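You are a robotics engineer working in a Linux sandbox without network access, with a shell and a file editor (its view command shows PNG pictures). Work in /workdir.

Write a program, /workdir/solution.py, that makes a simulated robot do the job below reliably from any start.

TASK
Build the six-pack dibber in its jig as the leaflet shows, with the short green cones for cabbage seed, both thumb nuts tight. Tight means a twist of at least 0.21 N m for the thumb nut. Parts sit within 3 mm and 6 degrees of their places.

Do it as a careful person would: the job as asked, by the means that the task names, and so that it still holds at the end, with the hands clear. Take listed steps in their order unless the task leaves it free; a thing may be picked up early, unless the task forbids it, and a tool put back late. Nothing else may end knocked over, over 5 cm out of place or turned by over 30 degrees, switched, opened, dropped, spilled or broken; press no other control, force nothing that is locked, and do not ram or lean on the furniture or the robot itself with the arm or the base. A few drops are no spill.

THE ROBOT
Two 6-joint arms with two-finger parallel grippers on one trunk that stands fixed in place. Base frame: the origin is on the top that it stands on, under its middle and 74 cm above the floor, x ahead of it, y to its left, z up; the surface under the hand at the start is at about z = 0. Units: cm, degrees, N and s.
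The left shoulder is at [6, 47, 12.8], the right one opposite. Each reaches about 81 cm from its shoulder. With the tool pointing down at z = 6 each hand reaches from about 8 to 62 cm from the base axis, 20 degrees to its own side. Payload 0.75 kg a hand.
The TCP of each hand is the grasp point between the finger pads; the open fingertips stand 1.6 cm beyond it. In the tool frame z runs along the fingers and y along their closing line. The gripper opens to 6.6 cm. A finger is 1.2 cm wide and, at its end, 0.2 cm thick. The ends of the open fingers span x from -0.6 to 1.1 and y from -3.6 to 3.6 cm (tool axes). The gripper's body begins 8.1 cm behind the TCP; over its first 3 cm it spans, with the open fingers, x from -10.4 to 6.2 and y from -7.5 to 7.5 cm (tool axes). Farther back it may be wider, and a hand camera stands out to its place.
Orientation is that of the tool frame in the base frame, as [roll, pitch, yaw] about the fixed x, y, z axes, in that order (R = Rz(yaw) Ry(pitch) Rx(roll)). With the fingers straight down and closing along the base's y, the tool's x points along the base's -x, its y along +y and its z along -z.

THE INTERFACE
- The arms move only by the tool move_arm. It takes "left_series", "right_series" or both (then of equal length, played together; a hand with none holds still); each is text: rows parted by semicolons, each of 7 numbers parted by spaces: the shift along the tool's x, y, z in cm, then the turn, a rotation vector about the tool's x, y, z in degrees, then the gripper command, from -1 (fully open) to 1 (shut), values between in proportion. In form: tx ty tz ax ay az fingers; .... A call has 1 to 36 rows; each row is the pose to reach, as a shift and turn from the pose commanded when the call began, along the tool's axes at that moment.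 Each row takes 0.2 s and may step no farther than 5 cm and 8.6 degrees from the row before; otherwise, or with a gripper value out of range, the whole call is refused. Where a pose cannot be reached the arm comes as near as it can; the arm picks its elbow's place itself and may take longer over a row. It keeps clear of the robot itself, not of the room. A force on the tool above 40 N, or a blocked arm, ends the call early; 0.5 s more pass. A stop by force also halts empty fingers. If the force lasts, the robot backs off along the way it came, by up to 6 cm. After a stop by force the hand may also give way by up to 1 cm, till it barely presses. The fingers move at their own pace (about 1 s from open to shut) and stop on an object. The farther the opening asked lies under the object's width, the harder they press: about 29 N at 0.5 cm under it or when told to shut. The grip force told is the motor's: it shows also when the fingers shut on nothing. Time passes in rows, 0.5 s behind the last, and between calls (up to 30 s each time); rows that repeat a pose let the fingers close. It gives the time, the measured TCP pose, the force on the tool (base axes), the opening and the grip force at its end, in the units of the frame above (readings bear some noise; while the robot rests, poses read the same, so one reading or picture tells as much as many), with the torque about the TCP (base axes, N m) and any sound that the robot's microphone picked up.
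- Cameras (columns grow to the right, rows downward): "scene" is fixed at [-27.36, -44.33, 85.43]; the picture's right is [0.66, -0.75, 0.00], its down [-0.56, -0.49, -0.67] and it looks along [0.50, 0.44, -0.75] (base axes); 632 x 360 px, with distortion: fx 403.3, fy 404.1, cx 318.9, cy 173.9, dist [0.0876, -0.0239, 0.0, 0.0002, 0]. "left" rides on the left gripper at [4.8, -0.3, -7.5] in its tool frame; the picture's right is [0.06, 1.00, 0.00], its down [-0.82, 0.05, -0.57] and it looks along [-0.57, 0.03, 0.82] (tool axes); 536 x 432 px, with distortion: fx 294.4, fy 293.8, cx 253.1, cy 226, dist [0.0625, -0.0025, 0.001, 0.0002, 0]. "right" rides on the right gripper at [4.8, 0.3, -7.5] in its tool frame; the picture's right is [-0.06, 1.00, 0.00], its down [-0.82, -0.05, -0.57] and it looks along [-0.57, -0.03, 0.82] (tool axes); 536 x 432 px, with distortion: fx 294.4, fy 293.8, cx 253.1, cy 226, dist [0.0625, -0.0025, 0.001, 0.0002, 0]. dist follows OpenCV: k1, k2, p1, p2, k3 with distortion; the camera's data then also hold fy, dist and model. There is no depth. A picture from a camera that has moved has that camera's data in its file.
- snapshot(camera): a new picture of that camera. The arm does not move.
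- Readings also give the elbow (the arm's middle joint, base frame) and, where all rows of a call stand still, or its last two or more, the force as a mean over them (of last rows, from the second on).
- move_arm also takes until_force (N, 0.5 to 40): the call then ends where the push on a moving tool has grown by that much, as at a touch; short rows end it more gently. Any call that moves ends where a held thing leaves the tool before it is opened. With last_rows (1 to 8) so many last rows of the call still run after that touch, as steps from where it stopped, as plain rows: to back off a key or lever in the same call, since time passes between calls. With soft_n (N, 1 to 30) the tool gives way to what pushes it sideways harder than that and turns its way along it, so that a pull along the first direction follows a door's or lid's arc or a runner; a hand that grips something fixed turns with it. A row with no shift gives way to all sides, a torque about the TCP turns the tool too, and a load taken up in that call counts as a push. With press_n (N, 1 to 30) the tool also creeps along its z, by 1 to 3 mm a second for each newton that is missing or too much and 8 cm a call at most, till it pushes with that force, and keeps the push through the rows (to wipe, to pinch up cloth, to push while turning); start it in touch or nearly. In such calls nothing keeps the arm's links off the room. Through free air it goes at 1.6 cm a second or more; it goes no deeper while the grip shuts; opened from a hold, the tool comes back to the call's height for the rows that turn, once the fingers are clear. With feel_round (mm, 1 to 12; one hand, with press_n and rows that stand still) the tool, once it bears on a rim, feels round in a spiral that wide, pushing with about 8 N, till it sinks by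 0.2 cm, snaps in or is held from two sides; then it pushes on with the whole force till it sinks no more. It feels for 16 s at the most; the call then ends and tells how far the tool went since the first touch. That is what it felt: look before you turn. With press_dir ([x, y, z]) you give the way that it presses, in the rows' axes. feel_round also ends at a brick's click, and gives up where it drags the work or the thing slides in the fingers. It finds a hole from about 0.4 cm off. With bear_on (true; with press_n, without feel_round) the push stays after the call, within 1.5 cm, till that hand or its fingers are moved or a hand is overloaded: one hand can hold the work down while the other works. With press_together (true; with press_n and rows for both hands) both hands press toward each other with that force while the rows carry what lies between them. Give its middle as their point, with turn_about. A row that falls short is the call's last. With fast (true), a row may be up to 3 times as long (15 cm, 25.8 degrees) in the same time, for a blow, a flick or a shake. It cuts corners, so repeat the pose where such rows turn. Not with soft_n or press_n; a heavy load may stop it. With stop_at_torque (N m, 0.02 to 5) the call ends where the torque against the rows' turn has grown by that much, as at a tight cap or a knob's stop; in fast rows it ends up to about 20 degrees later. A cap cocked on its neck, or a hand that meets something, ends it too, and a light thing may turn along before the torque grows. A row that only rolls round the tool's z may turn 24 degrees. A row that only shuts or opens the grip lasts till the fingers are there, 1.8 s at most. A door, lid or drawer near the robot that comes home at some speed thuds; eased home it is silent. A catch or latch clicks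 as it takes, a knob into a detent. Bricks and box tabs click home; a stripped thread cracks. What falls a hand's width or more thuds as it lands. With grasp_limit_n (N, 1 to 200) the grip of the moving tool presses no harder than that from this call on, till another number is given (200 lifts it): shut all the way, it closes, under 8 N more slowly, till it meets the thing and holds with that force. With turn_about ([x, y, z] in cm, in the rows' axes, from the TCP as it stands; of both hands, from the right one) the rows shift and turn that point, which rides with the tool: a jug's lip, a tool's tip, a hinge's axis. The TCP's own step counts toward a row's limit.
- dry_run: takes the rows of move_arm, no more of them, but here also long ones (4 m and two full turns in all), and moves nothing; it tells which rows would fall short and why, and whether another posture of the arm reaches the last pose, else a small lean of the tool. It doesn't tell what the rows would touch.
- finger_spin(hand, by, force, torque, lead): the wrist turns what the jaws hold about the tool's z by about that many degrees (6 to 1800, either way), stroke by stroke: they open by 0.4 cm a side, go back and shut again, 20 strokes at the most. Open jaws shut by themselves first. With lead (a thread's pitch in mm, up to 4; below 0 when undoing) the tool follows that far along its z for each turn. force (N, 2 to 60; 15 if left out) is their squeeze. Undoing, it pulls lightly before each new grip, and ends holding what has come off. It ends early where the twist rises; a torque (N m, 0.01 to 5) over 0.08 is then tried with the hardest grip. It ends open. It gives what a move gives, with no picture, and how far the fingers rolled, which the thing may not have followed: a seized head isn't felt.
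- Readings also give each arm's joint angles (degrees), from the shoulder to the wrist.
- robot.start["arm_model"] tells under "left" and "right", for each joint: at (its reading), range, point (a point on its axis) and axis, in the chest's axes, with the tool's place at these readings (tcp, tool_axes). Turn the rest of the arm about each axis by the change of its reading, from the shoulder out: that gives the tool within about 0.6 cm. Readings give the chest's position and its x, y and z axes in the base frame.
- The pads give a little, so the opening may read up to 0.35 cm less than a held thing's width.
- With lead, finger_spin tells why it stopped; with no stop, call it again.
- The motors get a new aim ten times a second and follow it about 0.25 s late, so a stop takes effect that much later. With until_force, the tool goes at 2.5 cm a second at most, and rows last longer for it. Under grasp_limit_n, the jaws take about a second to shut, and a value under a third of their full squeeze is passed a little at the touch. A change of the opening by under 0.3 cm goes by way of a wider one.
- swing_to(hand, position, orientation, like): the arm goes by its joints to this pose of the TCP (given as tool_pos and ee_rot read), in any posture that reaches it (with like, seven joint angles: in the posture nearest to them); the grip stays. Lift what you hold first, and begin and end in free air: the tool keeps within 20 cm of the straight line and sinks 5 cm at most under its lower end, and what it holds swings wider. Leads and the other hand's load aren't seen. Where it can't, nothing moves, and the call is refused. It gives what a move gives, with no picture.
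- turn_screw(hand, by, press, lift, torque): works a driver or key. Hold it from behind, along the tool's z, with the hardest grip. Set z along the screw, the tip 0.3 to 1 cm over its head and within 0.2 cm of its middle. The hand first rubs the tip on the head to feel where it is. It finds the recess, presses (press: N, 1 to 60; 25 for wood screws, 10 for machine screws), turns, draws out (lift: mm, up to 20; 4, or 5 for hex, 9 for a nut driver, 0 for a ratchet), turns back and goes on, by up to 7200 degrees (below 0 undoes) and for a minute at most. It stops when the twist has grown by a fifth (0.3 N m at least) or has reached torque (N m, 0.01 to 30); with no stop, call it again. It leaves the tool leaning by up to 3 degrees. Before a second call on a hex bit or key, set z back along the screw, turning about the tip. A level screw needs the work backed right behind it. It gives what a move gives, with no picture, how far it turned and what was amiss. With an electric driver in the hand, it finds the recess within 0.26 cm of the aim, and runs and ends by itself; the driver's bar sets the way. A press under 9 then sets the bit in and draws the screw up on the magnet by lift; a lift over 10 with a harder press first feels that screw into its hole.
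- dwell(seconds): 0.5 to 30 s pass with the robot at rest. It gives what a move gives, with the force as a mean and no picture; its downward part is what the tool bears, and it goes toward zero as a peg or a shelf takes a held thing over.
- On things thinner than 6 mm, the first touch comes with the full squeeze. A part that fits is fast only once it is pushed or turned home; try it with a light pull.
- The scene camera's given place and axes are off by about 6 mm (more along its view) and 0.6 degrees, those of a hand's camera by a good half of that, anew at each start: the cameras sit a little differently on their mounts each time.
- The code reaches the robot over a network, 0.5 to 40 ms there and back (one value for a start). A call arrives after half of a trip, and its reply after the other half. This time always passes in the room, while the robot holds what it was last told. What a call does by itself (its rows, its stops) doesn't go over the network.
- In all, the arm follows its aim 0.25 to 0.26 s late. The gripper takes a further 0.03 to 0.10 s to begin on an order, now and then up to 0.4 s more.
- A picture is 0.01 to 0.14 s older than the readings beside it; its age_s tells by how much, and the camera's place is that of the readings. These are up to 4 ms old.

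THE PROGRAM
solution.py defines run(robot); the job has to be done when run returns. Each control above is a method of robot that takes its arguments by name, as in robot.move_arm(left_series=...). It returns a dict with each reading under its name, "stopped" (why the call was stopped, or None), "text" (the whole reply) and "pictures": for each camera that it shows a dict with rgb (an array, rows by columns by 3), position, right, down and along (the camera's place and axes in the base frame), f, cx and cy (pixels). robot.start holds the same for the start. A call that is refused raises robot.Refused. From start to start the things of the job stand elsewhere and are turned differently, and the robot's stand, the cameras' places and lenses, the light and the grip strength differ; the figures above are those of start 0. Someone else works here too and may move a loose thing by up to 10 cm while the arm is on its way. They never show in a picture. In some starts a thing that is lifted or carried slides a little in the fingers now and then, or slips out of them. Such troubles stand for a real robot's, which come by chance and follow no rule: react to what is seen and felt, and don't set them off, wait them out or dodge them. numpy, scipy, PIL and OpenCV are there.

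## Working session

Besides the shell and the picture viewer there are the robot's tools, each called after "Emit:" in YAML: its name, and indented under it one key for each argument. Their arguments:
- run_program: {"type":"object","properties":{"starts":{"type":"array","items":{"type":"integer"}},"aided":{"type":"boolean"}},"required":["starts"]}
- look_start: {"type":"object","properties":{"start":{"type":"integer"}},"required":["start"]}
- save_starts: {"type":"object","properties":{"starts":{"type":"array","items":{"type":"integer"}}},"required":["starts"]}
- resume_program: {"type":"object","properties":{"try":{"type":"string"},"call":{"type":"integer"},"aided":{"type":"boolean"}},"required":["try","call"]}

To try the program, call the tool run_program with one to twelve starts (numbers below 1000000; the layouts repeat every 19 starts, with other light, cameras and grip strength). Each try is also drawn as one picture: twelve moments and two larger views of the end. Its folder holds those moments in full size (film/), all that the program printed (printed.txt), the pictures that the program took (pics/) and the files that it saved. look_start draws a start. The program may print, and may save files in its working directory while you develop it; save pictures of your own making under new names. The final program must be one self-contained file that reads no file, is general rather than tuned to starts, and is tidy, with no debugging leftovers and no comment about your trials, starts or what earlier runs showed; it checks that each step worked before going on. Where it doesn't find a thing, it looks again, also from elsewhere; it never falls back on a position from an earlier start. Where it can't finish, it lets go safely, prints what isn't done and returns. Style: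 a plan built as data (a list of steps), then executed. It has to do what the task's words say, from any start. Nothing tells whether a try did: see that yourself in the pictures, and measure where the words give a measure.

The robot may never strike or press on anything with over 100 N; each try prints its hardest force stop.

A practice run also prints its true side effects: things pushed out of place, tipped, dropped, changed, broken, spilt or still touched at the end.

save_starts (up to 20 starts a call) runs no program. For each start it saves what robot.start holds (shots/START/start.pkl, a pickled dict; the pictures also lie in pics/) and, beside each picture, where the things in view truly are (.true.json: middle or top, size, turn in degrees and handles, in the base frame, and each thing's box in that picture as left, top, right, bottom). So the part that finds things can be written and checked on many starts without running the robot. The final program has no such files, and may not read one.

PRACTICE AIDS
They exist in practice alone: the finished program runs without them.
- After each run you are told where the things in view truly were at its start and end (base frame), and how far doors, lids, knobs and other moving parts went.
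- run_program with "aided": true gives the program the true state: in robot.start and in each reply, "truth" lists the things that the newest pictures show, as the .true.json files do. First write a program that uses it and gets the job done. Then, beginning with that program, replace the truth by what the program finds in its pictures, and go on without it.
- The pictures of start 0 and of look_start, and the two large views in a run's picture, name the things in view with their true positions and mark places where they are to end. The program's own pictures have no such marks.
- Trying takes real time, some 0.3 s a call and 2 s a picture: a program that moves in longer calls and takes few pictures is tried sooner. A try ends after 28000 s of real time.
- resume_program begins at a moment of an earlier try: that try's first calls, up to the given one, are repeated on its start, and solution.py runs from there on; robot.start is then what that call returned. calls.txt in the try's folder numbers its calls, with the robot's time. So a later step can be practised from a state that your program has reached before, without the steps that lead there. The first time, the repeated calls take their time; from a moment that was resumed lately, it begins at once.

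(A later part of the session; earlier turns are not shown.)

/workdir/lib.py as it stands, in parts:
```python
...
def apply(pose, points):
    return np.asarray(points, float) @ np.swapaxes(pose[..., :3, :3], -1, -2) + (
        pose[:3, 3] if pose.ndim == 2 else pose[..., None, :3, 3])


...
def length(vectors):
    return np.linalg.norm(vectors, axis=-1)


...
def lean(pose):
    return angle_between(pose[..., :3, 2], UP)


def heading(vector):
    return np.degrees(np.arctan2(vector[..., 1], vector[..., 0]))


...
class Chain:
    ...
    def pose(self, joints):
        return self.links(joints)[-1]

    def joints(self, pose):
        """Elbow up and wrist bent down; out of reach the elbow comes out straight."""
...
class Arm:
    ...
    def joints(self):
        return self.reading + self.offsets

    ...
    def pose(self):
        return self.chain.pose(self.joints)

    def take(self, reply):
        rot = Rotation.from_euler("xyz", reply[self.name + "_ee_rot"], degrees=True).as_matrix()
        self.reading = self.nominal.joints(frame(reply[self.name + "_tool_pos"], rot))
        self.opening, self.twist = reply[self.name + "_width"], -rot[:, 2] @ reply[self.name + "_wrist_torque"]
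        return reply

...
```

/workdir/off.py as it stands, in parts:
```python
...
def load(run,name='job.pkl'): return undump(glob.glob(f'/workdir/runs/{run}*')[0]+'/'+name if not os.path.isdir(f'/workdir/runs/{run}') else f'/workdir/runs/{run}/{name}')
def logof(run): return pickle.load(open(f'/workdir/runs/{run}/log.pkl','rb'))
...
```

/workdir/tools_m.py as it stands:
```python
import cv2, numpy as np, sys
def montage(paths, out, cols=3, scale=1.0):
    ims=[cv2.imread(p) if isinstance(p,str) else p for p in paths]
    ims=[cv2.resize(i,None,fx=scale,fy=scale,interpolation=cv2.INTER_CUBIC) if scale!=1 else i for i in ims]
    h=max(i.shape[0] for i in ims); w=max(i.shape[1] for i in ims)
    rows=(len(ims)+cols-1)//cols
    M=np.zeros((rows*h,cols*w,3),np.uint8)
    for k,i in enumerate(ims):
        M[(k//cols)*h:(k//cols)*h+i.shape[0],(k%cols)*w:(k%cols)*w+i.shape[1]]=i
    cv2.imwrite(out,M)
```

```bash
cd /workdir && cat > t47.py <<'E'
from off import *
L=logof(sys.argv[1]); b,S=load(sys.argv[1])
for i in range(int(sys.argv[2]),int(sys.argv[3])):
    n,k,o=L[i-1]
    if n not in('move_arm','swing_to'): continue
    h=k.get('hand') or ('left' if 'left_series' in k else 'right'); T=o.get('truth') or []
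    rows=k.get(h+'_series','0 0 0 0 0 0 0').split(';'); r=np.array(rows[-1].split(),float)
    if len(rows)==1 and n=='move_arm': continue
    a=b.arms[h=='right']; a.take(o)
    nut=[(t['centre'],t['yaw'],t.get('tilt')) for t in T if 'thumb' in t['name'] and length(np.array(t['centre'][:2])-a.pose[:2,3])<6]
    print(i,n[:5],h[0],len(rows),r[:6],apply(a.pose,(-.3,0,1.6)),'lean %.1f hd %.0f'%(180-lean(a.pose),heading(a.pose[:3,1])),a.joints.round(),np.round(o[h+'_wrist_force']).astype(int),o[h+'_width'],'%.2f'%a.twist,nut)
E
python3 t47.py 023_start23 528 572; sed -n 140,165p runs/023_start23/printed.txt
```

```text
528 move_ r 27 [   0.79    0.06    0.71    1.4     0.27 -175.1 ] [ 40.2  -11.58  14.25] lean 0.1 hd 145 [46. 27. 65. -0. 88. -8.] [1 1 2] 4.51 -0.04 [([40.0, -12.3, 14.8], -45.0, 0)]
529 move_ r 26 [   0.79    0.06   -0.72    1.29   -0.08 -155.09] [ 39.21 -12.4   14.09] lean 0.2 hd -60 [  46.   26.   68.    0.   87. -164.] [ 6  6 -1] 4.51 -0.00 [([40.0, -12.3, 14.8], -45.0, 0)]
530 move_ r 3 [ 0.16 -0.02 -0.45 -0.16  0.47  0.2 ] [ 39.29 -12.41  14.5 ] lean 0.0 hd -60 [  46.   26.   67.   -0.   87. -164.] [ 2  1 -3] 4.51 -0.02 [([40.0, -12.3, 14.8], -45.0, 0)]
531 move_ r 3 [-0.18 -0.04  0.71 -0.04 -0.6  -0.  ] [ 39.28 -12.5   14.18] lean 0.1 hd -60 [  46.   26.   67.   -0.   87. -164.] [8 6 3] 4.51 -0.01 [([40.0, -12.3, 14.8], -45.0, 0)]
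532 move_ r 3 [ 0.16 -0.17 -0.12  0.21 -0.05 -0.4 ] [ 39.26 -12.48  14.19] lean 0.1 hd -60 [  46.   26.   67.   -0.   87. -164.] [ 2  2 -1] 4.51 -0.05 [([40.0, -12.3, 14.8], -45.0, 0)]
533 move_ r 3 [ 0.06 -0.01  0.55 -0.35 -0.58  0.25] [ 39.2  -12.35  14.28] lean 0.1 hd -60 [  46.   26.   67.   -0.   87. -164.] [-8 -8 -3] 4.51 -0.00 [([40.0, -12.3, 14.8], -45.0, 0)]
537 move_ r 2 [ 0. -0.  0. -0.  0. -0.] [ 39.31 -12.41  14.28] lean 0.2 hd -60 [  46.   26.   67.   -0.   87. -164.] [-1 -2  2] 3.0 0.04 [([40.0, -12.4, 14.8], -45.0, 0)]
538 move_ r 3 [-0.01 -0.07  0.09  0.12 -0.19  5.97] [ 39.28 -12.35  14.28] lean 0.1 hd -66 [  46.   26.   67.   -0.   87. -158.] [-7 -8  0] 3.0 0.05 [([40.0, -12.4, 14.8], -50.0, 0)]
542 move_ r 21 [  0.47  -0.18   0.03   0.02   0.01 120.11] [ 39.87 -11.54  14.22] lean 0.1 hd 174 [ 46.  27.  65.  -0.  88. -38.] [-5 -6  1] 3.0 0.09 [([40.0, -12.3, 14.8], -170.0, 0)]
546 move_ r 21 [  0.64  -0.13  -0.66  -0.42  -1.07 120.  ] [ 40.26 -12.45  14.17] lean 0.2 hd 55 [46. 26. 66. -0. 87. 81.] [11 11  4] 3.0 0.07 [([40.0, -12.3, 14.7], 70.0, 0)]
550 move_ r 16 [ 0.35 -0.29  0.03  0.02  0.02 83.89] [ 39.47 -12.62  14.16] lean 0.3 hd -27 [ 46.  26.  68.  -0.  86. 163.] [-2 -1  1] 3.0 -0.13 [([39.9, -12.3, 14.7], -12.0, 0)]
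551 move_ r 2 [-0.  0.  0. -0. -0.  0.] [ 39.47 -12.62  14.17] lean 0.3 hd -27 [ 46.  26.  68.  -0.  86. 163.] [-1 -2 -1] 4.51 -0.02 [([39.9, -12.3, 14.7], -12.0, 0)]
552 swing r 1 [0. 0. 0. 0. 0. 0.] [ 39.52 -12.54  14.15] lean 0.5 hd -27 [ 46.  26.  68.  -0.  86. 163.] [8 8 3] 4.51 0.02 [([39.9, -12.3, 14.7], -12.0, 0)]
553 move_ r 27 [   0.78    0.07    0.64    1.72    0.54 -173.53] [ 40.13 -11.38  14.13] lean 0.1 hd 146 [ 46.  28.  65.   0.  88. -10.] [2 3 2] 4.51 0.03 [([39.9, -12.3, 14.7], -12.0, 0)]
554 move_ r 26 [   0.77    0.07   -0.71    1.28   -0.07 -153.82] [ 39.57 -12.38  14.51] lean 1.1 hd -61 [  46.   25.   67.    0.   86. -163.] [13 11  5] 4.51 -0.14 [([37.0, -12.4, 15.5], -12.0, 17)]
555 move_ r 3 [ 0.22 -0.06  0.7  -0.55 -0.84 -0.12] [ 39.64 -12.44  14.46] lean 0.5 hd -61 [  46.   26.   67.   -0.   87. -163.] [-4 -6 -1] 4.51 -0.11 [([37.0, -12.4, 15.5], -12.0, 17)]
556 move_ r 3 [-0.5  -0.12  0.09  0.15 -0.64 -0.34] [ 39.61 -12.43  14.45] lean 0.6 hd -61 [  46.   26.   67.   -0.   87. -163.] [6 6 6] 4.51 -0.10 [([37.0, -12.4, 15.5], -12.0, 17)]
557 move_ r 3 [-0.1  -0.01  0.1  -0.38 -0.17 -0.32] [ 39.52 -12.44  14.5 ] lean 0.5 hd -60 [  46.   26.   67.   -0.   87. -164.] [11  9  9] 4.51 -0.13 [([36.9, -12.4, 15.5], -12.0, 18)]
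558 move_ r 3 [-0.1  -0.21  0.54  0.1  -0.82 -0.21] [ 39.49 -12.46  14.47] lean 0.4 hd -61 [  46.   26.   67.   -0.   87. -163.] [11  8 14] 4.51 -0.13 [([36.9, -12.4, 15.5], -12.0, 18)]
559 move_ r 3 [-0.08 -0.09  0.1  -0.04 -0.2  -0.26] [ 39.45 -12.47  14.42] lean 0.4 hd -61 [  46.   26.   67.   -0.   87. -163.] [13  8 15] 4.51 -0.15 [([36.9, -12.4, 15.5], -12.0, 18)]
560 move_ r 3 [-0.06 -0.09  0.08 -0.04 -0.2  -0.26] [ 39.24 -12.55  14.29] lean 0.3 hd -60 [  46.   26.   67.    0.   87. -164.] [ 1 -1  8] 4.51 -0.10 [([36.5, -12.4, 15.5], -12.0, 20)]
561 move_ r 3 [ 0.32 -0.04 -0.14 -0.09  0.93 -0.17] [ 39.46 -12.54  14.24] lean 0.4 hd -60 [  46.   26.   67.   -0.   87. -164.] [ 7  2 13] 4.48 -0.10 [([36.7, -12.4, 15.5], -12.0, 19)]
562 move_ r 3 [-0.03 -0.22 -0.3   0.41 -0.14  0.47] [ 39.46 -12.54  14.23] lean 0.4 hd -60 [  46.   26.   68.   -0.   87. -164.] [5 0 7] 4.48 -0.03 [([36.7, -12.4, 15.5], -12.0, 19)]
563 move_ r 3 [-0.05 -0.11 -0.01  0.09 -0.15  0.01] [ 39.27 -12.51  14.23] lean 0.4 hd -60 [  46.   26.   67.   -0.   87. -164.] [-2 -8  4] 4.48 0.01 [([36.5, -12.4, 15.5], -12.0, 20)]
567 move_ r 2 [-0. -0.  0. -0. -0. -0.] [ 38.18 -11.37  14.15] lean 0.7 hd -59 [  48.   26.   67.    0.   87. -164.] [2 3 5] 0.0 -0.04 [([36.6, -12.5, 15.5], -15.0, 20)]
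568 move_ r 2 [-0. -0.  0. -0. -0. -0.] [ 39.33 -12.41  14.15] lean 0.4 hd -60 [  46.   26.   67.    0.   87. -164.] [5 1 3] 4.51 -0.01 [([36.5, -12.3, 15.5], -18.0, 20)]
569 move_ r 8 [-0.    0.1  -4.9   0.05 -0.2   0.26] [ 38.41 -11.88  18.59] lean 1.7 hd -59 [  47.   27.   57.    0.   98. -164.] [-8 -9 -5] 4.55 -0.07 [([39.9, -12.4, 14.7], -19.0, 0)]
570 move_ r 10 [ -6.55 -10.55 -14.68 -28.52  30.94   5.79] [28.77 -5.78 33.05] lean 41.1 hd -71 [  78.   28.   37.  -45.  112. -147.] [-1 -6 -3] 6.59 0.05 []
  [445] down lag [-0.02  0.06 -0.09]
   placed 0.85 [ 0.05  0.09  0.04 -0.04  0.68  0.  ]
[449] thumb nut [ 39.91 -12.17  15.35] 0 right tilt 0 cost 330.0 seat 0 
   before 0.82 [ 0.09 -0.14 -0.    0.    0.   -0.  ]
   before 0.91 [ 0.   -0.02 -0.    0.    0.   -0.  ]
  [465] spin 330 z 14.45 [ 39.63 -12.45  16.27]
  [472] spin 330 z 14.34 [ 39.53 -12.38  16.31]
  [478] spin 330 z 14.22 [ 39.58 -12.44  15.94]
  [489] turn 6 0.07 w 3.00 z 14.11
  [493] turn 126 0.06 w 3.00 z 14.11
  [497] turn 246 0.05 w 3.00 z 14.11
  [501] turn 330 0.04 w 3.00 z 14.11
  [514] turn 6 0.01 w 3.00 z 14.00
  [518] turn 126 0.02 w 3.00 z 14.00
  [522] turn 246 0.03 w 3.00 z 14.00
  [526] turn 330 0.02 w 3.00 z 14.00
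  [541] turn 6 0.05 w 3.00 z 13.90
  [545] turn 126 0.06 w 3.00 z 13.90
  [549] turn 246 0.08 w 3.00 z 13.90
  [550] move_arm: stopped in row 16 (right hand): the torque grew by the amount asked; the commanded pose is now the measured one []
  [567] the thumb nut is not in the grip
   placed 0.89 [ 0.01  0.14 -0.85 -0.99 -0.1  -0.  ]
  [580] parts leaflet True block [39.3  21.38] []
Setback in 'run the first thumb nut down': the thumb nut is not in the grip
[580] thumb nut [ 39.91 -12.17  14.8 ] 0 right tilt -13 cost 90.0 seat 0 
   before 0.72 [ 0.02  0.09 -0.    0.    0.    0.  ]
```

View /workdir/start0/pics/000_scene.png

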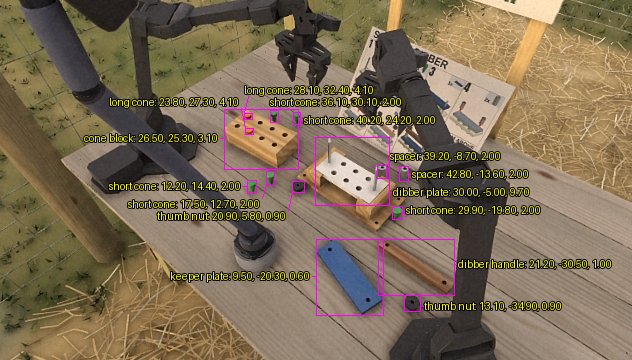

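```bash
cd /workdir && nproc && ls -ld --time-style=full-iso runs/02[1-3]* && for d in runs/02[23]*; do echo $d $(tail -1 $d/calls.txt) $(grep "^calls" $d/printed.txt) $(stat -c %y $d/printed.txt | cut -c12-19); done; ls runs/023_start33 | head -50; df -h /workdir | tail -1
```

```text
2
drwxr-xr-x 4 agent agent 4096 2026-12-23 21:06:17.175745659 +0000 runs/021_start0
drwxr-xr-x 4 agent agent 4096 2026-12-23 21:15:40.603766252 +0000 runs/022_start1
drwxr-xr-x 4 agent agent 4096 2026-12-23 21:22:54.099782096 +0000 runs/022_start13
drwxr-xr-x 4 agent agent 4096 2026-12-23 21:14:00.731762602 +0000 runs/022_start14
drwxr-xr-x 4 agent agent 4096 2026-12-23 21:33:03.391804365 +0000 runs/022_start2
drwxr-xr-x 4 agent agent 4096 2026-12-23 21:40:46.127821277 +0000 runs/022_start3
drwxr-xr-x 4 agent agent 4096 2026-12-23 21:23:31.083783447 +0000 runs/022_start4
drwxr-xr-x 4 agent agent 4096 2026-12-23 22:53:37.043981031 +0000 runs/023_start20
drwxr-xr-x 4 agent agent 4096 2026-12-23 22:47:45.903968197 +0000 runs/023_start23
drwxr-xr-x 4 agent agent 4096 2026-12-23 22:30:40.051930703 +0000 runs/023_start32
drwxr-xr-x 4 agent agent 4096 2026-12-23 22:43:18.151958411 +0000 runs/023_start33
runs/022_start1 232 486.4 s snapshot calls 232 cpu 168 21:15:24
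runs/022_start13 800 1272.9 s snapshot calls 800 cpu 65 21:22:19
runs/022_start14 245 501.1 s snapshot calls 245 cpu 59 21:13:44
runs/022_start2 958 1544.4 s move_arm calls 958 cpu 56 21:32:23
runs/022_start3 1332 2151.1 s move_arm calls 1332 cpu 73 21:39:53
runs/022_start4 723 1437.0 s snapshot calls 723 cpu 75 21:22:58
runs/023_start20 1239 2266.5 s move_arm calls 1239 cpu 216 22:52:55
runs/023_start23 981 1617.9 s move_arm calls 981 cpu 51 22:47:14
runs/023_start32 376 632.2 s move_arm calls 376 cpu 48 22:29:39
runs/023_start33 805 1399.7 s move_arm calls 805 cpu 65 22:42:48
b108.pkl
b131.pkl
b159.pkl
b178.pkl
b203.pkl
b227.pkl
b255.pkl
b286.pkl
b347.pkl
b370.pkl
b38.pkl
b393.pkl
b417.pkl
b524.pkl
b638.pkl
b70.pkl
b762.pkl
b779.pkl
b803.pkl
b805.pkl
b87.pkl
calls.txt
film
film.png
job.pkl
log.pkl
pics
printed.txt
solution.py
/dev/vda        252G  4.5G   77G   6% /
```

```bash
cd /workdir && grep -n -i "sound\|left the\|Setback\|GAVE\|DONE" runs/022_start*/printed.txt runs/023*/printed.txt | cut -c1-220 | awk -F: '{print}' | head -120
```

```text
runs/022_start1/printed.txt:21:Setback in 'set the six short green cones in the plate': the short cone is not in the grip
runs/022_start1/printed.txt:32:Setback in 'set the six short green cones in the plate': the short cone sits badly in the fingers
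runs/022_start1/printed.txt:73:Setback in 'set the six short green cones in the plate': no hand can bring a short cone to its place
runs/022_start1/printed.txt:74:Setback in 'set the six short green cones in the plate': no hand can bring a short cone to its place
runs/022_start1/printed.txt:75:Setback in 'set the six short green cones in the plate': no hand can bring a short cone to its place
runs/022_start1/printed.txt:76:Setback in 'set the six short green cones in the plate': no hand can bring a short cone to its place
runs/022_start1/printed.txt:77:Setback in 'set the six short green cones in the plate': no hand can bring a short cone to its place
runs/022_start1/printed.txt:78:Setback in 'set the six short green cones in the plate': no hand can bring a short cone to its place
runs/022_start1/printed.txt:79:Setback in 'set the six short green cones in the plate': no hand can bring a short cone to its place
runs/022_start1/printed.txt:80:Setback in 'set the six short green cones in the plate': no hand can bring a short cone to its place
runs/022_start1/printed.txt:81:Setback in 'set the six short green cones in the plate': no hand can bring a short cone to its place
runs/022_start1/printed.txt:82:Setback in 'set the six short green cones in the plate': no hand can bring a short cone to its place
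runs/022_start1/printed.txt:83:Setback in 'set the six short green cones in the plate': no hand can bring a short cone to its place
runs/022_start1/printed.txt:84:Setback in 'set the six short green cones in the plate': no hand can bring a short cone to its place
runs/022_start1/printed.txt:85:GAVE UP set the six short green cones in the plate
runs/022_start13/printed.txt:8:Setback in 'set the six short green cones in the plate': the short cone is not where it was
runs/022_start13/printed.txt:91:Setback in 'lay the keeper plate on the cones': the keeper plate does not go into its place
runs/022_start13/printed.txt:110:Setback in 'lay the keeper plate on the cones': the keeper plate does not go into its place
runs/022_start13/printed.txt:129:Setback in 'lay the keeper plate on the cones': the keeper plate does not go into its place
runs/022_start13/printed.txt:149:Setback in 'lay the keeper plate on the cones': the keeper plate does not go into its place
runs/022_start13/printed.txt:169:Setback in 'lay the keeper plate on the cones': the keeper plate does not go into its place
runs/022_start13/printed.txt:186:Setback in 'lay the keeper plate on the cones': the keeper plate sits badly in the fingers
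runs/022_start13/printed.txt:210:Setback in 'lay the keeper plate on the cones': the keeper plate does not go into its place
runs/022_start13/printed.txt:230:Setback in 'lay the keeper plate on the cones': the keeper plate does not go into its place
runs/022_start13/printed.txt:231:GAVE UP lay the keeper plate on the cones
runs/022_start14/printed.txt:53:Setback in 'set the six short green cones in the plate': the short cone sits badly in the fingers
runs/022_start14/printed.txt:54:Setback in 'set the six short green cones in the plate': no hand can bring a short cone to its place
runs/022_start14/printed.txt:55:Setback in 'set the six short green cones in the plate': no hand can bring a short cone to its place
runs/022_start14/printed.txt:56:Setback in 'set the six short green cones in the plate': no hand can bring a short cone to its place
runs/022_start14/printed.txt:57:Setback in 'set the six short green cones in the plate': no hand can bring a short cone to its place
runs/022_start14/printed.txt:58:Setback in 'set the six short green cones in the plate': no hand can bring a short cone to its place
runs/022_start14/printed.txt:59:Setback in 'set the six short green cones in the plate': no hand can bring a short cone to its place
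runs/022_start14/printed.txt:60:Setback in 'set the six short green cones in the plate': no hand can bring a short cone to its place
runs/022_start14/printed.txt:61:Setback in 'set the six short green cones in the plate': no hand can bring a short cone to its place
runs/022_start14/printed.txt:62:Setback in 'set the six short green cones in the plate': no hand can bring a short cone to its place
runs/022_start14/printed.txt:63:Setback in 'set the six short green cones in the plate': no hand can bring a short cone to its place
runs/022_start14/printed.txt:64:Setback in 'set the six short green cones in the plate': no hand can bring a short cone to its place
runs/022_start14/printed.txt:65:Setback in 'set the six short green cones in the plate': no hand can bring a short cone to its place
runs/022_start14/printed.txt:66:Setback in 'set the six short green cones in the plate': no hand can bring a short cone to its place
runs/022_start14/printed.txt:67:GAVE UP set the six short green cones in the plate
runs/022_start2/printed.txt:35:Setback in 'set the six short green cones in the plate': the short cone sits badly in the fingers
runs/022_start2/printed.txt:62:Setback in 'set the six short green cones in the plate': the short cone sits badly in the fingers
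runs/022_start2/printed.txt:101:Setback in 'lay the keeper plate on the cones': the hand met something
runs/022_start2/printed.txt:266:DONE
runs/022_start3/printed.txt:89:Setback in 'lay the keeper plate on the cones': the keeper plate does not go into its place
runs/022_start3/printed.txt:94:  [287] move_arm: stopped in row 8 (right hand): the held thing left the tool; the commanded pose is now the measured one []
runs/022_start3/printed.txt:95:  [287] stopped in row 8 (right hand): the held thing left the tool; the commanded pose is now the measured one
runs/022_start3/printed.txt:97:Setback in 'lay the keeper plate on the cones': stopped in row 8 (right hand): the held thing left the tool; the commanded pose is now the measured one
runs/022_start3/printed.txt:158:Setback in 'start the two thumb nuts': the thumb nut is not where it was
runs/022_start3/printed.txt:164:Setback in 'start the two thumb nuts': the thumb nut is not where it was
runs/022_start3/printed.txt:170:Setback in 'start the two thumb nuts': the thumb nut is not where it was
runs/022_start3/printed.txt:176:Setback in 'start the two thumb nuts': the thumb nut is not where it was
runs/022_start3/printed.txt:182:Setback in 'start the two thumb nuts': the thumb nut is not where it was
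runs/022_start3/printed.txt:188:Setback in 'start the two thumb nuts': the thumb nut is not where it was
runs/022_start3/printed.txt:194:Setback in 'start the two thumb nuts': the thumb nut is not where it was
runs/022_start3/printed.txt:204:Setback in 'start the two thumb nuts': the thumb nut has slid in the fingers
runs/022_start3/printed.txt:283:Setback in 'tighten the second thumb nut': the thumb nut does not get tight
runs/022_start3/printed.txt:319:Setback in 'tighten the second thumb nut': the thumb nut does not get tight
runs/022_start3/printed.txt:351:DONE
runs/022_start4/printed.txt:27:Setback in 'set the six short green cones in the plate': the short cone sits badly in the fingers
runs/022_start4/printed.txt:83:  [265] move_arm: stopped in row 7 (right hand): the held thing left the tool; the commanded pose is now the measured one []
runs/022_start4/printed.txt:84:  [265] stopped in row 7 (right hand): the held thing left the tool; the commanded pose is now the measured one
runs/022_start4/printed.txt:87:Setback in 'lay the keeper plate on the cones': stopped in row 7 (right hand): the held thing left the tool; the commanded pose is now the measured one
runs/022_start4/printed.txt:129:  [386] move_arm: stopped in row 8 (right hand): the held thing left the tool; the commanded pose is now the measured one []
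runs/022_start4/printed.txt:130:  [386] stopped in row 8 (right hand): the held thing left the tool; the commanded pose is now the measured one
runs/022_start4/printed.txt:132:Setback in 'lay the handle on the spacers': stopped in row 8 (right hand): the held thing left the tool; the commanded pose is now the measured one
runs/022_start4/printed.txt:157:Setback in 'lay the handle on the spacers': the handle does not go into its place
runs/022_start4/printed.txt:183:Setback in 'start the two thumb nuts': the thumb nut is not where it was
runs/022_start4/printed.txt:189:Setback in 'start the two thumb nuts': the thumb nut is not where it was
runs/022_start4/printed.txt:195:Setback in 'start the two thumb nuts': the thumb nut is not where it was
runs/022_start4/printed.txt:201:Setback in 'start the two thumb nuts': the thumb nut is not where it was
runs/022_start4/printed.txt:207:Setback in 'start the two thumb nuts': the thumb nut is not where it was
runs/022_start4/printed.txt:213:Setback in 'start the two thumb nuts': the thumb nut is not where it was
runs/022_start4/printed.txt:219:Setback in 'start the two thumb nuts': the thumb nut is not where it was
runs/022_start4/printed.txt:224:Setback in 'start the two thumb nuts': the thumb nut is not where it was
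runs/022_start4/printed.txt:230:Setback in 'start the two thumb nuts': the thumb nut is not where it was
runs/022_start4/printed.txt:236:Setback in 'start the two thumb nuts': the thumb nut is not where it was
runs/022_start4/printed.txt:242:Setback in 'start the two thumb nuts': the thumb nut is not where it was
runs/022_start4/printed.txt:248:Setback in 'start the two thumb nuts': the thumb nut is not where it was
runs/022_start4/printed.txt:249:GAVE UP start the two thumb nuts
runs/023_start20/printed.txt:54:Setback in 'set the six short green cones in the plate': the short cone is not in the grip
runs/023_start20/printed.txt:61:Setback in 'set the six short green cones in the plate': the short cone is not in the grip
runs/023_start20/printed.txt:68:Setback in 'set the six short green cones in the plate': the short cone is not in the grip
runs/023_start20/printed.txt:75:Setback in 'set the six short green cones in the plate': the short cone is not in the grip
runs/023_start20/printed.txt:82:Setback in 'set the six short green cones in the plate': the short cone is not in the grip
runs/023_start20/printed.txt:89:Setback in 'set the six short green cones in the plate': the short cone is not in the grip
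runs/023_start20/printed.txt:96:Setback in 'set the six short green cones in the plate': the short cone is not in the grip
runs/023_start20/printed.txt:103:Setback in 'set the six short green cones in the plate': the short cone is not in the grip
runs/023_start20/printed.txt:110:Setback in 'set the six short green cones in the plate': the short cone is not in the grip
runs/023_start20/printed.txt:127:Setback in 'set the six short green cones in the plate': the hand met something
runs/023_start20/printed.txt:135:Setback in 'set the six short green cones in the plate': the short cone did not come along
runs/023_start20/printed.txt:142:Setback in 'set the six short green cones in the plate': the short cone is not in the grip
runs/023_start20/printed.txt:149:Setback in 'set the six short green cones in the plate': the short cone is not in the grip
runs/023_start20/printed.txt:357:DONE
runs/023_start23/printed.txt:125:Setback in 'start the two thumb nuts': the thumb nut has slid in the fingers
runs/023_start23/printed.txt:163:Setback in 'run the first thumb nut down': the thumb nut is not in the grip
runs/023_start23/printed.txt:243:DONE
runs/023_start32/printed.txt:46:Setback in 'set the six short green cones in the plate': the short cone is not where it was
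runs/023_start32/printed.txt:96:  [368] move_arm: stopped in row 7 (right hand): the held thing left the tool; the commanded pose is now the measured one []
runs/023_start32/printed.txt:97:  [368] the keeper plate has left the grip
runs/023_start32/printed.txt:98:Setback in 'lay the keeper plate on the cones': the arm fell short
runs/023_start32/printed.txt:100:Setback in 'lay the keeper plate on the cones': it found no way there; nothing moved
runs/023_start32/printed.txt:102:Setback in 'lay the keeper plate on the cones': it found no way there; nothing moved
runs/023_start32/printed.txt:104:Setback in 'lay the keeper plate on the cones': it found no way there; nothing moved
runs/023_start32/printed.txt:106:Setback in 'lay the keeper plate on the cones': it found no way there; nothing moved
runs/023_start32/printed.txt:108:Setback in 'lay the keeper plate on the cones': it found no way there; nothing moved
runs/023_start32/printed.txt:110:Setback in 'lay the keeper plate on the cones': it found no way there; nothing moved
runs/023_start32/printed.txt:112:Setback in 'lay the keeper plate on the cones': it found no way there; nothing moved
runs/023_start32/printed.txt:113:GAVE UP lay the keeper plate on the cones
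runs/023_start33/printed.txt:8:Setback in 'set the six short green cones in the plate': the short cone is not where it was
runs/023_start33/printed.txt:224:DONE
```

```bash
cd /workdir && cat > t48.py <<'E'
from off import *
for run,call,name in [('022_start3',287,'keeper'),('022_start4',265,'keeper'),('022_start4',386,'handle')]:
    L=logof(run)
    for i in range(call-5,call+6):
        n,k,o=L[i-1]
        h='left' if 'left_series' in k else 'right'
        print(run,i,n,len(k.get(h+'_series','').split(';')),o.get(h+'_tool_pos'),o.get(h+'_width'),[(t['centre'],t.get('yaw'),t.get('tilt')) for t in o.get('truth') or [] if name in t['name']], o.get('t'))
    print(L[call-1][2]['text'][:600])
E
python3 t48.py
```

```text
022_start3 282 move_arm 5 [36.77, -36.79, 1.61] 6.61 [([36.5, -36.6, 0.6], -39.0, 0)] 495.9
022_start3 283 move_arm 2 [36.69, -36.97, 1.58] 5.54 [([36.4, -36.7, 0.6], -39.0, 0)] 497.5
022_start3 284 snapshot 1 None None [([36.4, -36.7, 0.6], -39.0, 0)] None
022_start3 285 move_arm 6 [36.62, -36.94, 4.49] 5.54 [([36.3, -36.6, 3.5], -39.0, 0)] 499.2
022_start3 286 snapshot 1 None None [([36.3, -36.6, 3.5], -39.0, 0)] None
022_start3 287 move_arm 35 [36.76, -36.99, 20.8] 0.0 [([36.8, -36.0, 0.6], -40.0, 0)] 501.8
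022_start3 288 move_arm 2 [36.7, -37.03, 20.75] 6.61 [([36.8, -36.0, 0.6], -40.0, 0)] 503.9
022_start3 289 move_arm 9 [36.9, -37.01, 26.03] 6.61 [([36.8, -36.0, 0.6], -40.0, 0)] 506.2
022_start3 290 swing_to 1 [36.92, -37.0, 26.34] 6.61 [([36.8, -36.0, 0.6], -40.0, 0)] 507.8
022_start3 291 move_arm 11 [35.16, -29.46, 22.59] 6.61 [([36.8, -36.0, 0.6], -40.0, 0)] 510.5
022_start3 292 snapshot 1 None None [([36.8, -36.0, 0.6], -40.0, 0)] None
t: 501.8
left_tool_pos: [28.01, 47.3, 33.39]
left_ee_rot: [178.3, 0.1, 176.9]
left_wrist_force: [-0.6, -0.2, -0.1]
left_wrist_torque: [0.04, -0.04, 0.05]
left_width: 3.13
left_gripper_force: 0.0
left_joint angles: [0.8, -22.7, 0.0, 92.1, -1.8, 110.6, -3.0]
left_elbow: [-0.11, 47.1, 42.79]
right_tool_pos: [36.76, -36.99, 20.8]
right_ee_rot: [-178.8, -3.6, 140.6]
right_wrist_force: [3.1, 2.3, 2.8]
right_wrist_torque: [-0.12, 0.13, 0.0]
right_width: 0.0
right_gripper_force: 26.0
right_joint angles: [16.6, -4.7, 0.0, 99.4, 2.3, 88.3, 55.8]
right_elbow: [9.31, -45.98, 43.2]
right joints allow a tur
022_start4 260 move_arm 3 [12.99, -16.74, 1.74] 6.59 [([12.9, -17.1, 0.6], -95.0, 0)] 453.6
022_start4 261 move_arm 2 [13.03, -16.75, 1.74] 5.54 [([12.8, -17.1, 0.6], -95.0, 0)] 455.2
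022_start4 262 snapshot 1 None None [([12.8, -17.1, 0.6], -95.0, 0)] None
022_start4 263 move_arm 6 [13.05, -16.77, 4.82] 5.54 [([12.9, -17.1, 3.7], -95.0, 0)] 457.0
022_start4 264 snapshot 1 None None [([12.9, -17.1, 3.7], -95.0, 0)] None
022_start4 265 move_arm 31 [16.92, -11.84, 7.64] 0.0 [([13.3, -16.3, 0.6], -101.0, 0)] 458.8
022_start4 266 move_arm 2 [16.9, -11.87, 7.64] 6.59 [([13.3, -16.3, 0.6], -101.0, 0)] 461.0
022_start4 267 move_arm 9 [16.94, -11.84, 13.66] 6.59 [([13.3, -16.3, 0.6], -101.0, 0)] 463.3
022_start4 268 swing_to 1 [16.95, -11.85, 13.72] 6.59 [([13.3, -16.3, 0.6], -101.0, 0)] 464.8
022_start4 269 move_arm 21 [13.66, -7.46, 18.79] 6.59 [([13.3, -16.3, 0.6], -101.0, 0)] 469.5
022_start4 270 snapshot 1 None None [([13.3, -16.3, 0.6], -101.0, 0)] None
t: 458.8
left_tool_pos: [28.6, 47.14, 32.99]
left_ee_rot: [178.9, 1.8, -178.9]
left_wrist_force: [0.2, -0.1, 0.5]
left_wrist_torque: [0.04, 0.09, 0.0]
left_width: 3.12
left_gripper_force: 0.1
left_joint angles: [0.7, -23.0, 0.0, 93.1, -1.3, 108.1, 1.4]
left_elbow: [-0.21, 47.11, 42.7]
right_tool_pos: [16.92, -11.84, 7.64]
right_ee_rot: [-177.8, -3.7, -124.8]
right_wrist_force: [2.9, 8.2, -0.8]
right_wrist_torque: [-0.16, 0.09, -0.02]
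right_width: 0.0
right_gripper_force: 26.6
right_joint angles: [73.3, 10.9, 0.0, 106.0, -1.1, 67.4, 18.4]
right_elbow: [9.28, -36.0, 41.09]
right joints allow a t
022_start4 381 move_arm 3 [30.44, -40.42, 1.7] 3.43 [([30.3, -40.2, 1.0], 131.0, 0)] 631.4
022_start4 382 move_arm 2 [30.47, -40.38, 1.7] 2.3 [([30.2, -40.2, 1.0], 131.0, 0)] 632.5
022_start4 383 snapshot 1 None None [([30.2, -40.2, 1.0], 131.0, 0)] None
022_start4 384 move_arm 6 [30.53, -40.37, 4.82] 2.3 [([30.3, -40.2, 4.1], 131.0, 0)] 634.2
022_start4 385 snapshot 1 None None [([30.3, -40.2, 4.1], 131.0, 0)] None
022_start4 386 move_arm 25 [39.16, -30.8, 10.91] 0.0 [([34.2, -36.4, 1.0], 151.0, 0)] 636.4
022_start4 387 move_arm 2 [39.1, -30.83, 10.88] 3.39 [([34.2, -36.4, 1.0], 151.0, 0)] 638.1
022_start4 388 move_arm 9 [39.06, -30.86, 16.88] 3.39 [([34.2, -36.4, 1.0], 151.0, 0)] 640.5
022_start4 389 swing_to 1 [39.04, -30.8, 17.11] 3.39 [([34.2, -36.4, 1.0], 151.0, 0)] 642.0
022_start4 390 move_arm 19 [32.34, -29.09, 26.19] 6.59 [([34.2, -36.4, 1.0], 151.0, 0)] 646.3
022_start4 391 snapshot 1 None None [([34.2, -36.4, 1.0], 151.0, 0)] None
t: 636.4
left_tool_pos: [28.61, 47.16, 32.99]
left_ee_rot: [178.9, 1.9, -178.7]
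left_wrist_force: [0.0, 0.9, -0.2]
left_wrist_torque: [0.0, -0.02, 0.01]
left_width: 3.12
left_gripper_force: 0.0
left_joint angles: [0.6, -23.0, 0.0, 93.1, -1.2, 108.1, 1.4]
left_elbow: [-0.21, 47.11, 42.7]
right_tool_pos: [39.16, -30.8, 10.91]
right_ee_rot: [-177.9, 3.5, 169.9]
right_wrist_force: [7.6, 4.2, 1.2]
right_wrist_torque: [0.0, 0.21, -0.05]
right_width: 0.0
right_gripper_force: 23.9
right_joint angles: [28.1, 5.1, 0.0, 107.1, -4.1, 66.5, 39.9]
right_elbow: [13.6, -42.9, 42.22]
right joints allow a turn 
```

```bash
cd /workdir && grep -B2 -A1 "slid " runs/023*/printed.txt | grep -v "^--" | cut -c10-170 | head -90; cat t31.py
```

```text
start20/printed.txt-   before 0.75 [-0.19 -0.04 -0.02 -0.48  1.85  0.  ]
start20/printed.txt-   held 0.51 [-0.   -0.03 -0.03  0.    0.    0.  ]
start20/printed.txt:   slid 0.78 [-0.69 -0.03 -0.77 -0.44 11.24  0.04]
start20/printed.txt-   held 0.4 [-0.04  0.02 -0.    0.    0.    0.  ]
start20/printed.txt:   slid 0.86 [ 0.43  0.    0.61  0.84 -3.36 -0.07]
start20/printed.txt-   held 0.76 [ 0.    0.01  0.3   0.    0.   -0.  ]
start20/printed.txt:   slid 0.97 [ 0.16  0.    0.4  -0.14 -8.76 -0.01]
start20/printed.txt-  [415] down lag [-0.09 -0.    0.09]
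start20/printed.txt-   held 0.84 [ 0.  0. -0. -0. -0.  0.]
start20/printed.txt-   held 0.66 [-0.21 -0.05 -0.    0.    0.    0.  ]
start20/printed.txt:   slid 1.0 [-0.12 -0.02 -0.21 -0.16  1.27 -0.  ]
start20/printed.txt-  [543] down 2.2 lag -0.01
start20/printed.txt-   held 0.97 [-0.01  0.   -0.   -0.   -0.   -0.  ]
start20/printed.txt-   held 0.92 [-0.27  0.   -0.    0.    0.    0.27]
start20/printed.txt:   slid 0.95 [ 0.12 -0.01 -0.08 -0.03  1.18  0.13]
start20/printed.txt-  [694] down 1.9 lag 0.70
start20/printed.txt-   held 0.95 [-0.   -0.   -0.   -0.   -0.   -0.01]
start20/printed.txt-   held 0.96 [-0.19  0.   -0.   -0.   -0.    0.16]
start20/printed.txt:   slid 0.96 [ 0.01  0.    0.   -0.06  0.89  0.13]
start20/printed.txt-  [702] down 1.9 lag 0.96
start20/printed.txt-   held 0.97 [-0.01 -0.    0.   -0.   -0.   -0.01]
start20/printed.txt-   held 0.96 [-0.24  0.    0.   -0.    0.    0.07]
start20/printed.txt:   slid 0.97 [ 0.01 -0.    0.   -0.1   1.11  0.  ]
start20/printed.txt-  [707] down 1.9 lag 0.97
start20/printed.txt-   held 0.98 [-0.   -0.    0.   -0.    0.   -0.01]
start20/printed.txt-   held 0.97 [-0.25 -0.    0.    0.   -0.   -0.05]
start20/printed.txt:   slid 0.96 [ 0.01  0.    0.    0.16  1.13 -0.09]
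start20/printed.txt-  [714] down 1.9 lag 0.98
start20/printed.txt-   held 0.95 [ 0.02 -0.   -0.   -0.   -0.   -0.04]
start20/printed.txt-   held 0.95 [-0.28  0.    0.    0.    0.    0.15]
start20/printed.txt:   slid 0.95 [ 0.03  0.   -0.01 -0.12  1.32  0.05]
start20/printed.txt-  [725] down 1.9 lag 0.97
start20/printed.txt-   held 0.94 [ 0.   -0.   -0.    0.    0.    0.01]
start20/printed.txt-   held 0.95 [-0.3   0.01  0.   -0.    0.    0.02]
start20/printed.txt:   slid 0.96 [-0.04  0.    0.01  0.14  1.2   0.03]
start20/printed.txt-  [733] down 1.9 lag 0.97
start23/printed.txt-   held 0.98 [-0.    0.    0.    0.    0.    0.06]
start23/printed.txt-   held 0.59 [-0.38  0.11 -0.    0.   -0.   -0.2 ]
start23/printed.txt:   slid 1.0 [ 0.13 -0.02 -0.37 -0.17 -0.16  0.03]
start23/printed.txt-   held 0.96 [-0.01 -0.   -0.   -0.    0.    0.02]
start23/printed.txt-   held 0.86 [-0.03 -0.06  0.    0.    0.   -0.  ]
start23/printed.txt-   held 0.49 [ 0.   -0.01 -0.    0.    0.   -0.  ]
start23/printed.txt:  [389] the thumb nut has slid in the fingers
start23/printed.txt-   placed 0.17 [-0.   -0.18 -0.08  0.64  0.4  -0.  ]
start23/printed.txt-  [406] parts leaflet True block [39.3  21.38] [('thumb ', 50.8, -1.3, 0.9, 0)]
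start23/printed.txt:Setback in 'start the two thumb nuts': the thumb nut has slid in the fingers
start23/printed.txt-[406] thumb nut [50.83 -1.31  0.89] 0 right tilt -27 cost 16.7 seat None [26.  0.  0.]
start32/printed.txt-   held 0.97 [ 0.01  0.   -0.   -0.    0.   -0.  ]
start32/printed.txt-   held 1.0 [-0.12 -0.01 -0.   -0.   -0.    0.  ]
start32/printed.txt:   slid 1.0 [-0.03  0.   -0.16 -0.34  2.2   0.  ]
start32/printed.txt-  [148] down 2.2 lag -0.31
start32/printed.txt-  [288] down 7.1 lag -0.18
start32/printed.txt-   held 0.66 [-0.2  -0.04  0.    0.    0.    1.06]
start32/printed.txt:   slid 0.98 [ 0.1  -0.01  0.21  0.21  4.65 -0.13]
start32/printed.txt-  [290] down 5.1 lag 1.58
start32/printed.txt-  [297] down 7.1 lag 0.53
start32/printed.txt-   held 0.64 [-0.08 -0.   -0.   -0.    0.    0.32]
start32/printed.txt:   slid 1.0 [ 0.12  0.    0.26  0.13  3.63 -0.1 ]
start32/printed.txt-  [299] down 5.1 lag 3.16
start33/printed.txt-   before 0.72 [-0.02  0.01  0.    0.    0.    0.  ]
start33/printed.txt-   held 0.46 [-0.04 -0.04 -0.    0.   -0.    0.  ]
start33/printed.txt:   slid 0.97 [ 0.13 -0.02 -0.22  0.12  1.56  0.  ]
start33/printed.txt-   held 1.0 [ 0.   -0.01  0.   -0.   -0.   -0.  ]
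start33/printed.txt-   held 0.98 [ 0. -0. -0.  0. -0.  0.]
start33/printed.txt-   held 0.7 [-0.21 -0.05 -0.    0.    0.   -0.  ]
start33/printed.txt:   slid 1.0 [ 0.08 -0.01 -0.41 -0.58  1.95 -0.05]
start33/printed.txt-  [199] down 2.2 lag 0.12
start33/printed.txt-   before 0.95 [-0.01 -0.02 -0.02  0.37  0.92  0.  ]
start33/printed.txt-   held 0.54 [-0.19  0.08 -0.   -0.    0.   -0.  ]
start33/printed.txt:   slid 1.0 [ -0.02   0.06  -0.66  -0.01 -13.39  -0.  ]
start33/printed.txt-   held 0.78 [ 0.01 -0.02  0.    0.    0.    0.  ]
start33/printed.txt:   slid 1.0 [ 0.08 -0.01 -0.    0.06 -3.45 -0.  ]
start33/printed.txt-   held 0.48 [-0.11  0.    0.    0.   -0.    0.  ]
start33/printed.txt:   slid 1.0 [ 0.12 -0.    0.12 -0.08 -7.2   0.  ]
start33/printed.txt-  [223] down 2.2 lag 0.22
start33/printed.txt-   held 0.95 [ 0.08 -0.06  0.    0.    0.   -0.17]
start33/printed.txt-   held 0.46 [ 0.72 -0.04  0.    0.   -0.    1.41]
start33/printed.txt:   slid 1.0 [ 0.12 -0.02 -0.11  0.09 -6.05 -0.17]
start33/printed.txt-   held 0.29 [-0.07 -0.02 -0.   -0.    0.    1.65]
start33/printed.txt:   slid 1.0 [-0.02 -0.01  0.01 -0.12 -9.06 -0.59]
start33/printed.txt-   held 0.94 [-0.16 -0.01  0.   -0.    0.    0.24]
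start33/printed.txt:   slid 1.0 [-0.03  0.    0.01  0.53  1.07  0.06]
start33/printed.txt-  [249] down 7.1 lag 0.42
start33/printed.txt-   held 1.0 [ 0.02 -0.07 -0.   -0.    0.   -0.  ]
start33/printed.txt-   held 0.74 [ 0.    0.01 -0.   -0.    0.   -0.  ]
start33/printed.txt:   slid 0.74 [ 0.2  -0.04 -0.24 -0.44 -1.44 -0.  ]
start33/printed.txt-   held 0.98 [ 0.01  0.    0.    0.   -0.   -0.  ]
from off import *
b,S=load(sys.argv[1]); L=logof(sys.argv[1]); lo,hi=int(sys.argv[2]),int(sys.argv[3])
for s in S:
    if s[0] in('review','plate') or not lo<=s[6]<=hi: continue
    tag,v,k,pose,share,guess,n=s; kind=KINDS[k]; T=L[n-1][2].get('truth') or []
    m=kind.middle(pose); T=[t for t in T if kind.name in t['name']]
    t=min(T,key=lambda t:length(np.array(t['centre'])-m)) if T else None
    print(n,tag,round(share,2),m,'yaw %.1f lean %.1f'%(heading(pose[:3,0]),lean(pose)),t and (t['centre'],t['yaw'],t.get('tilt')), t and (m-t['centre']))
print(b.jig[:3,3],heading(b.jig[:3,0]))
```

```bash
cd /workdir && cat t46.py; timeout 500 python3 t46.py 022_start1 022_start2 022_start3 022_start4 022_start13 022_start14 023_start20 023_start23 023_start32 023_start33 2>&1 | cut -c1-330 | head -40
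```

```text
from off import *
for r in sys.argv[1:]:
    L=logof(r); b,S=load(r)
    for i,(n,k,o) in enumerate(L,1):
        t=[l for l in str(o.get('text')).split('\n') if 'out of reach' in l or ('stopped' in l and 'torque grew' not in l)]
        if t:
            h='left' if 'left_series' in k else 'right'; a=b.arms[h=='right']; a.take(o); sp=hand_spheres(a.opening)
            c,rad=a.chain.spheres(a.joints,sp); d=np.array([s.distance(c)-rad for s in ROBOT_SOLIDS+KEPT_FREE]); j=np.unravel_index(d.argmin(),d.shape)
            own=room(a.chain,a.joints,sp,[]); 
            print(r,i,t[0][:230],'\n    ',a.pose[:3,3],a.pose[:3,2],a.joints.round(),'nearest',j[0],'%.1f'%d.min(),c[j[1]],'own/table %.1f'%own.min())
022_start1 4 right hand out of reach, approached as far as the arm can: row 3 (row 3: joint 5 at its end (1 is at the shoulder); short by 0.5 cm and 0.0 degrees) 
     [ 22.21 -10.19  36.2 ] [ 0.   -0.01 -1.  ] [ 66.  20.  36.  -0. 125.  68.] nearest 4 10.4 [  9.75 -38.42  28.57] own/table 14.0
022_start2 297 right hand out of reach, approached as far as the arm can: row 2 (row 2: the arm would meet the robot's body; short by 0.9 cm and 0.0 degrees) 
     [ 22.33 -39.06   3.44] [-0.02 -0.09 -1.  ] [ 30. -17. 149.  -5.  51. -49.] nearest 9 1.2 [ 17.21 -39.59   8.79] own/table 1.8
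022_start3 287 stopped in row 8 (right hand): the held thing left the tool; the commanded pose is now the measured one 
     [ 36.81 -36.75  20.89] [-0.06  0.06 -1.  ] [ 16.  -5. 100.   4.  87.  55.] nearest 4 12.8 [  8.   -46.62  31.25] own/table 19.3
022_start3 604 stopped in row 6 (right hand): the force on the tool passed its limit at 40 N (the readings are from after the stop); the commanded pose is now the measured one 
     [14.73  2.28 16.64] [ 0.    0.01 -1.  ] [  80.   30.   59.   -0.   90. -134.] nearest 2 6.2 [ 5.49 -2.43 27.58] own/table 15.0
022_start4 265 stopped in row 7 (right hand): the held thing left the tool; the commanded pose is now the measured one 
     [ 16.62 -11.78   7.83] [-0.02 -0.06 -1.  ] [ 73.  11. 106.  -0.  67.  18.] nearest 1 10.6 [11.75 -7.39 17.15] own/table 6.2
022_start4 386 stopped in row 8 (right hand): the held thing left the tool; the commanded pose is now the measured one 
     [ 39.06 -30.58  11.09] [ 0.05 -0.03 -1.  ] [ 28.   5. 107.  -3.  66.  40.] nearest 4 12.2 [ 10.53 -44.67  30.69] own/table 9.5
022_start14 2 left hand out of reach, approached as far as the arm can: row 4 (row 4: joint 5 at its end (1 is at the shoulder); short by 0.8 cm and 0.0 degrees) 
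     [29.54  8.55 31.98] [-0.04  0.01 -1.  ] [ 58.  32.  24.   2. 126.  56.] nearest 7 9.1 [12.66 36.53 26.3 ] own/table 14.2
023_start20 423 right hand out of reach, approached as far as the arm can: row 2 (row 2: the arm would meet the robot's body; short by 0.6 cm and 1.0 degrees) 
     [ 6.72 -8.49  2.94] [ 0.55  0.27 -0.79] [107.  15. 120. -51.  51. -69.] nearest 1 -0.1 [-1.01 -5.2  10.71] own/table 1.4
023_start20 448 right hand out of reach, approached as far as the arm can: row 1 (row 1: the arm would meet the robot's body; short by 1.4 cm and 1.0 degrees) 
     [ 7.96 -7.89  2.05] [ 0.67  0.34 -0.66] [109.  20. 122. -66.  54. 132.] nearest 1 -0.1 [-1.11 -5.43  8.5 ] own/table 0.4
023_start20 1218 right hand out of reach, approached as far as the arm can: row 1 (row 1: the arm can't take that pose from this posture; short by 0.0 cm and 3.0 degrees) 
     [ 29.67 -11.9   15.87] [ 0.   -0.01 -1.  ] [ 56.  13.  86.  -1.  81. -44.] nearest 4 11.1 [ 10.29 -40.66  29.52] own/table 14.3
023_start32 368 stopped in row 7 (right hand): the held thing left the tool; the commanded pose is now the measured one 
     [37.75  1.01 11.69] [-0.1   0.08 -0.99] [ 54.  56.  21.   7. 103. 144.] nearest 4 7.5 [ 16.   -33.41  20.04] own/table 10.1
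023_start32 376 right hand out of reach, approached as far as the arm can: row 1 (row 1: joint 5 at its end (1 is at the shoulder); short by 0.6 cm and 2.0 degrees) 
     [ 31.71 -46.54  34.88] [-0.23  0.   -0.97] [  2.  -7.  76.   0. 124.   2.] nearest 4 12.9 [  7.37 -47.23  31.36] own/table 15.3
```

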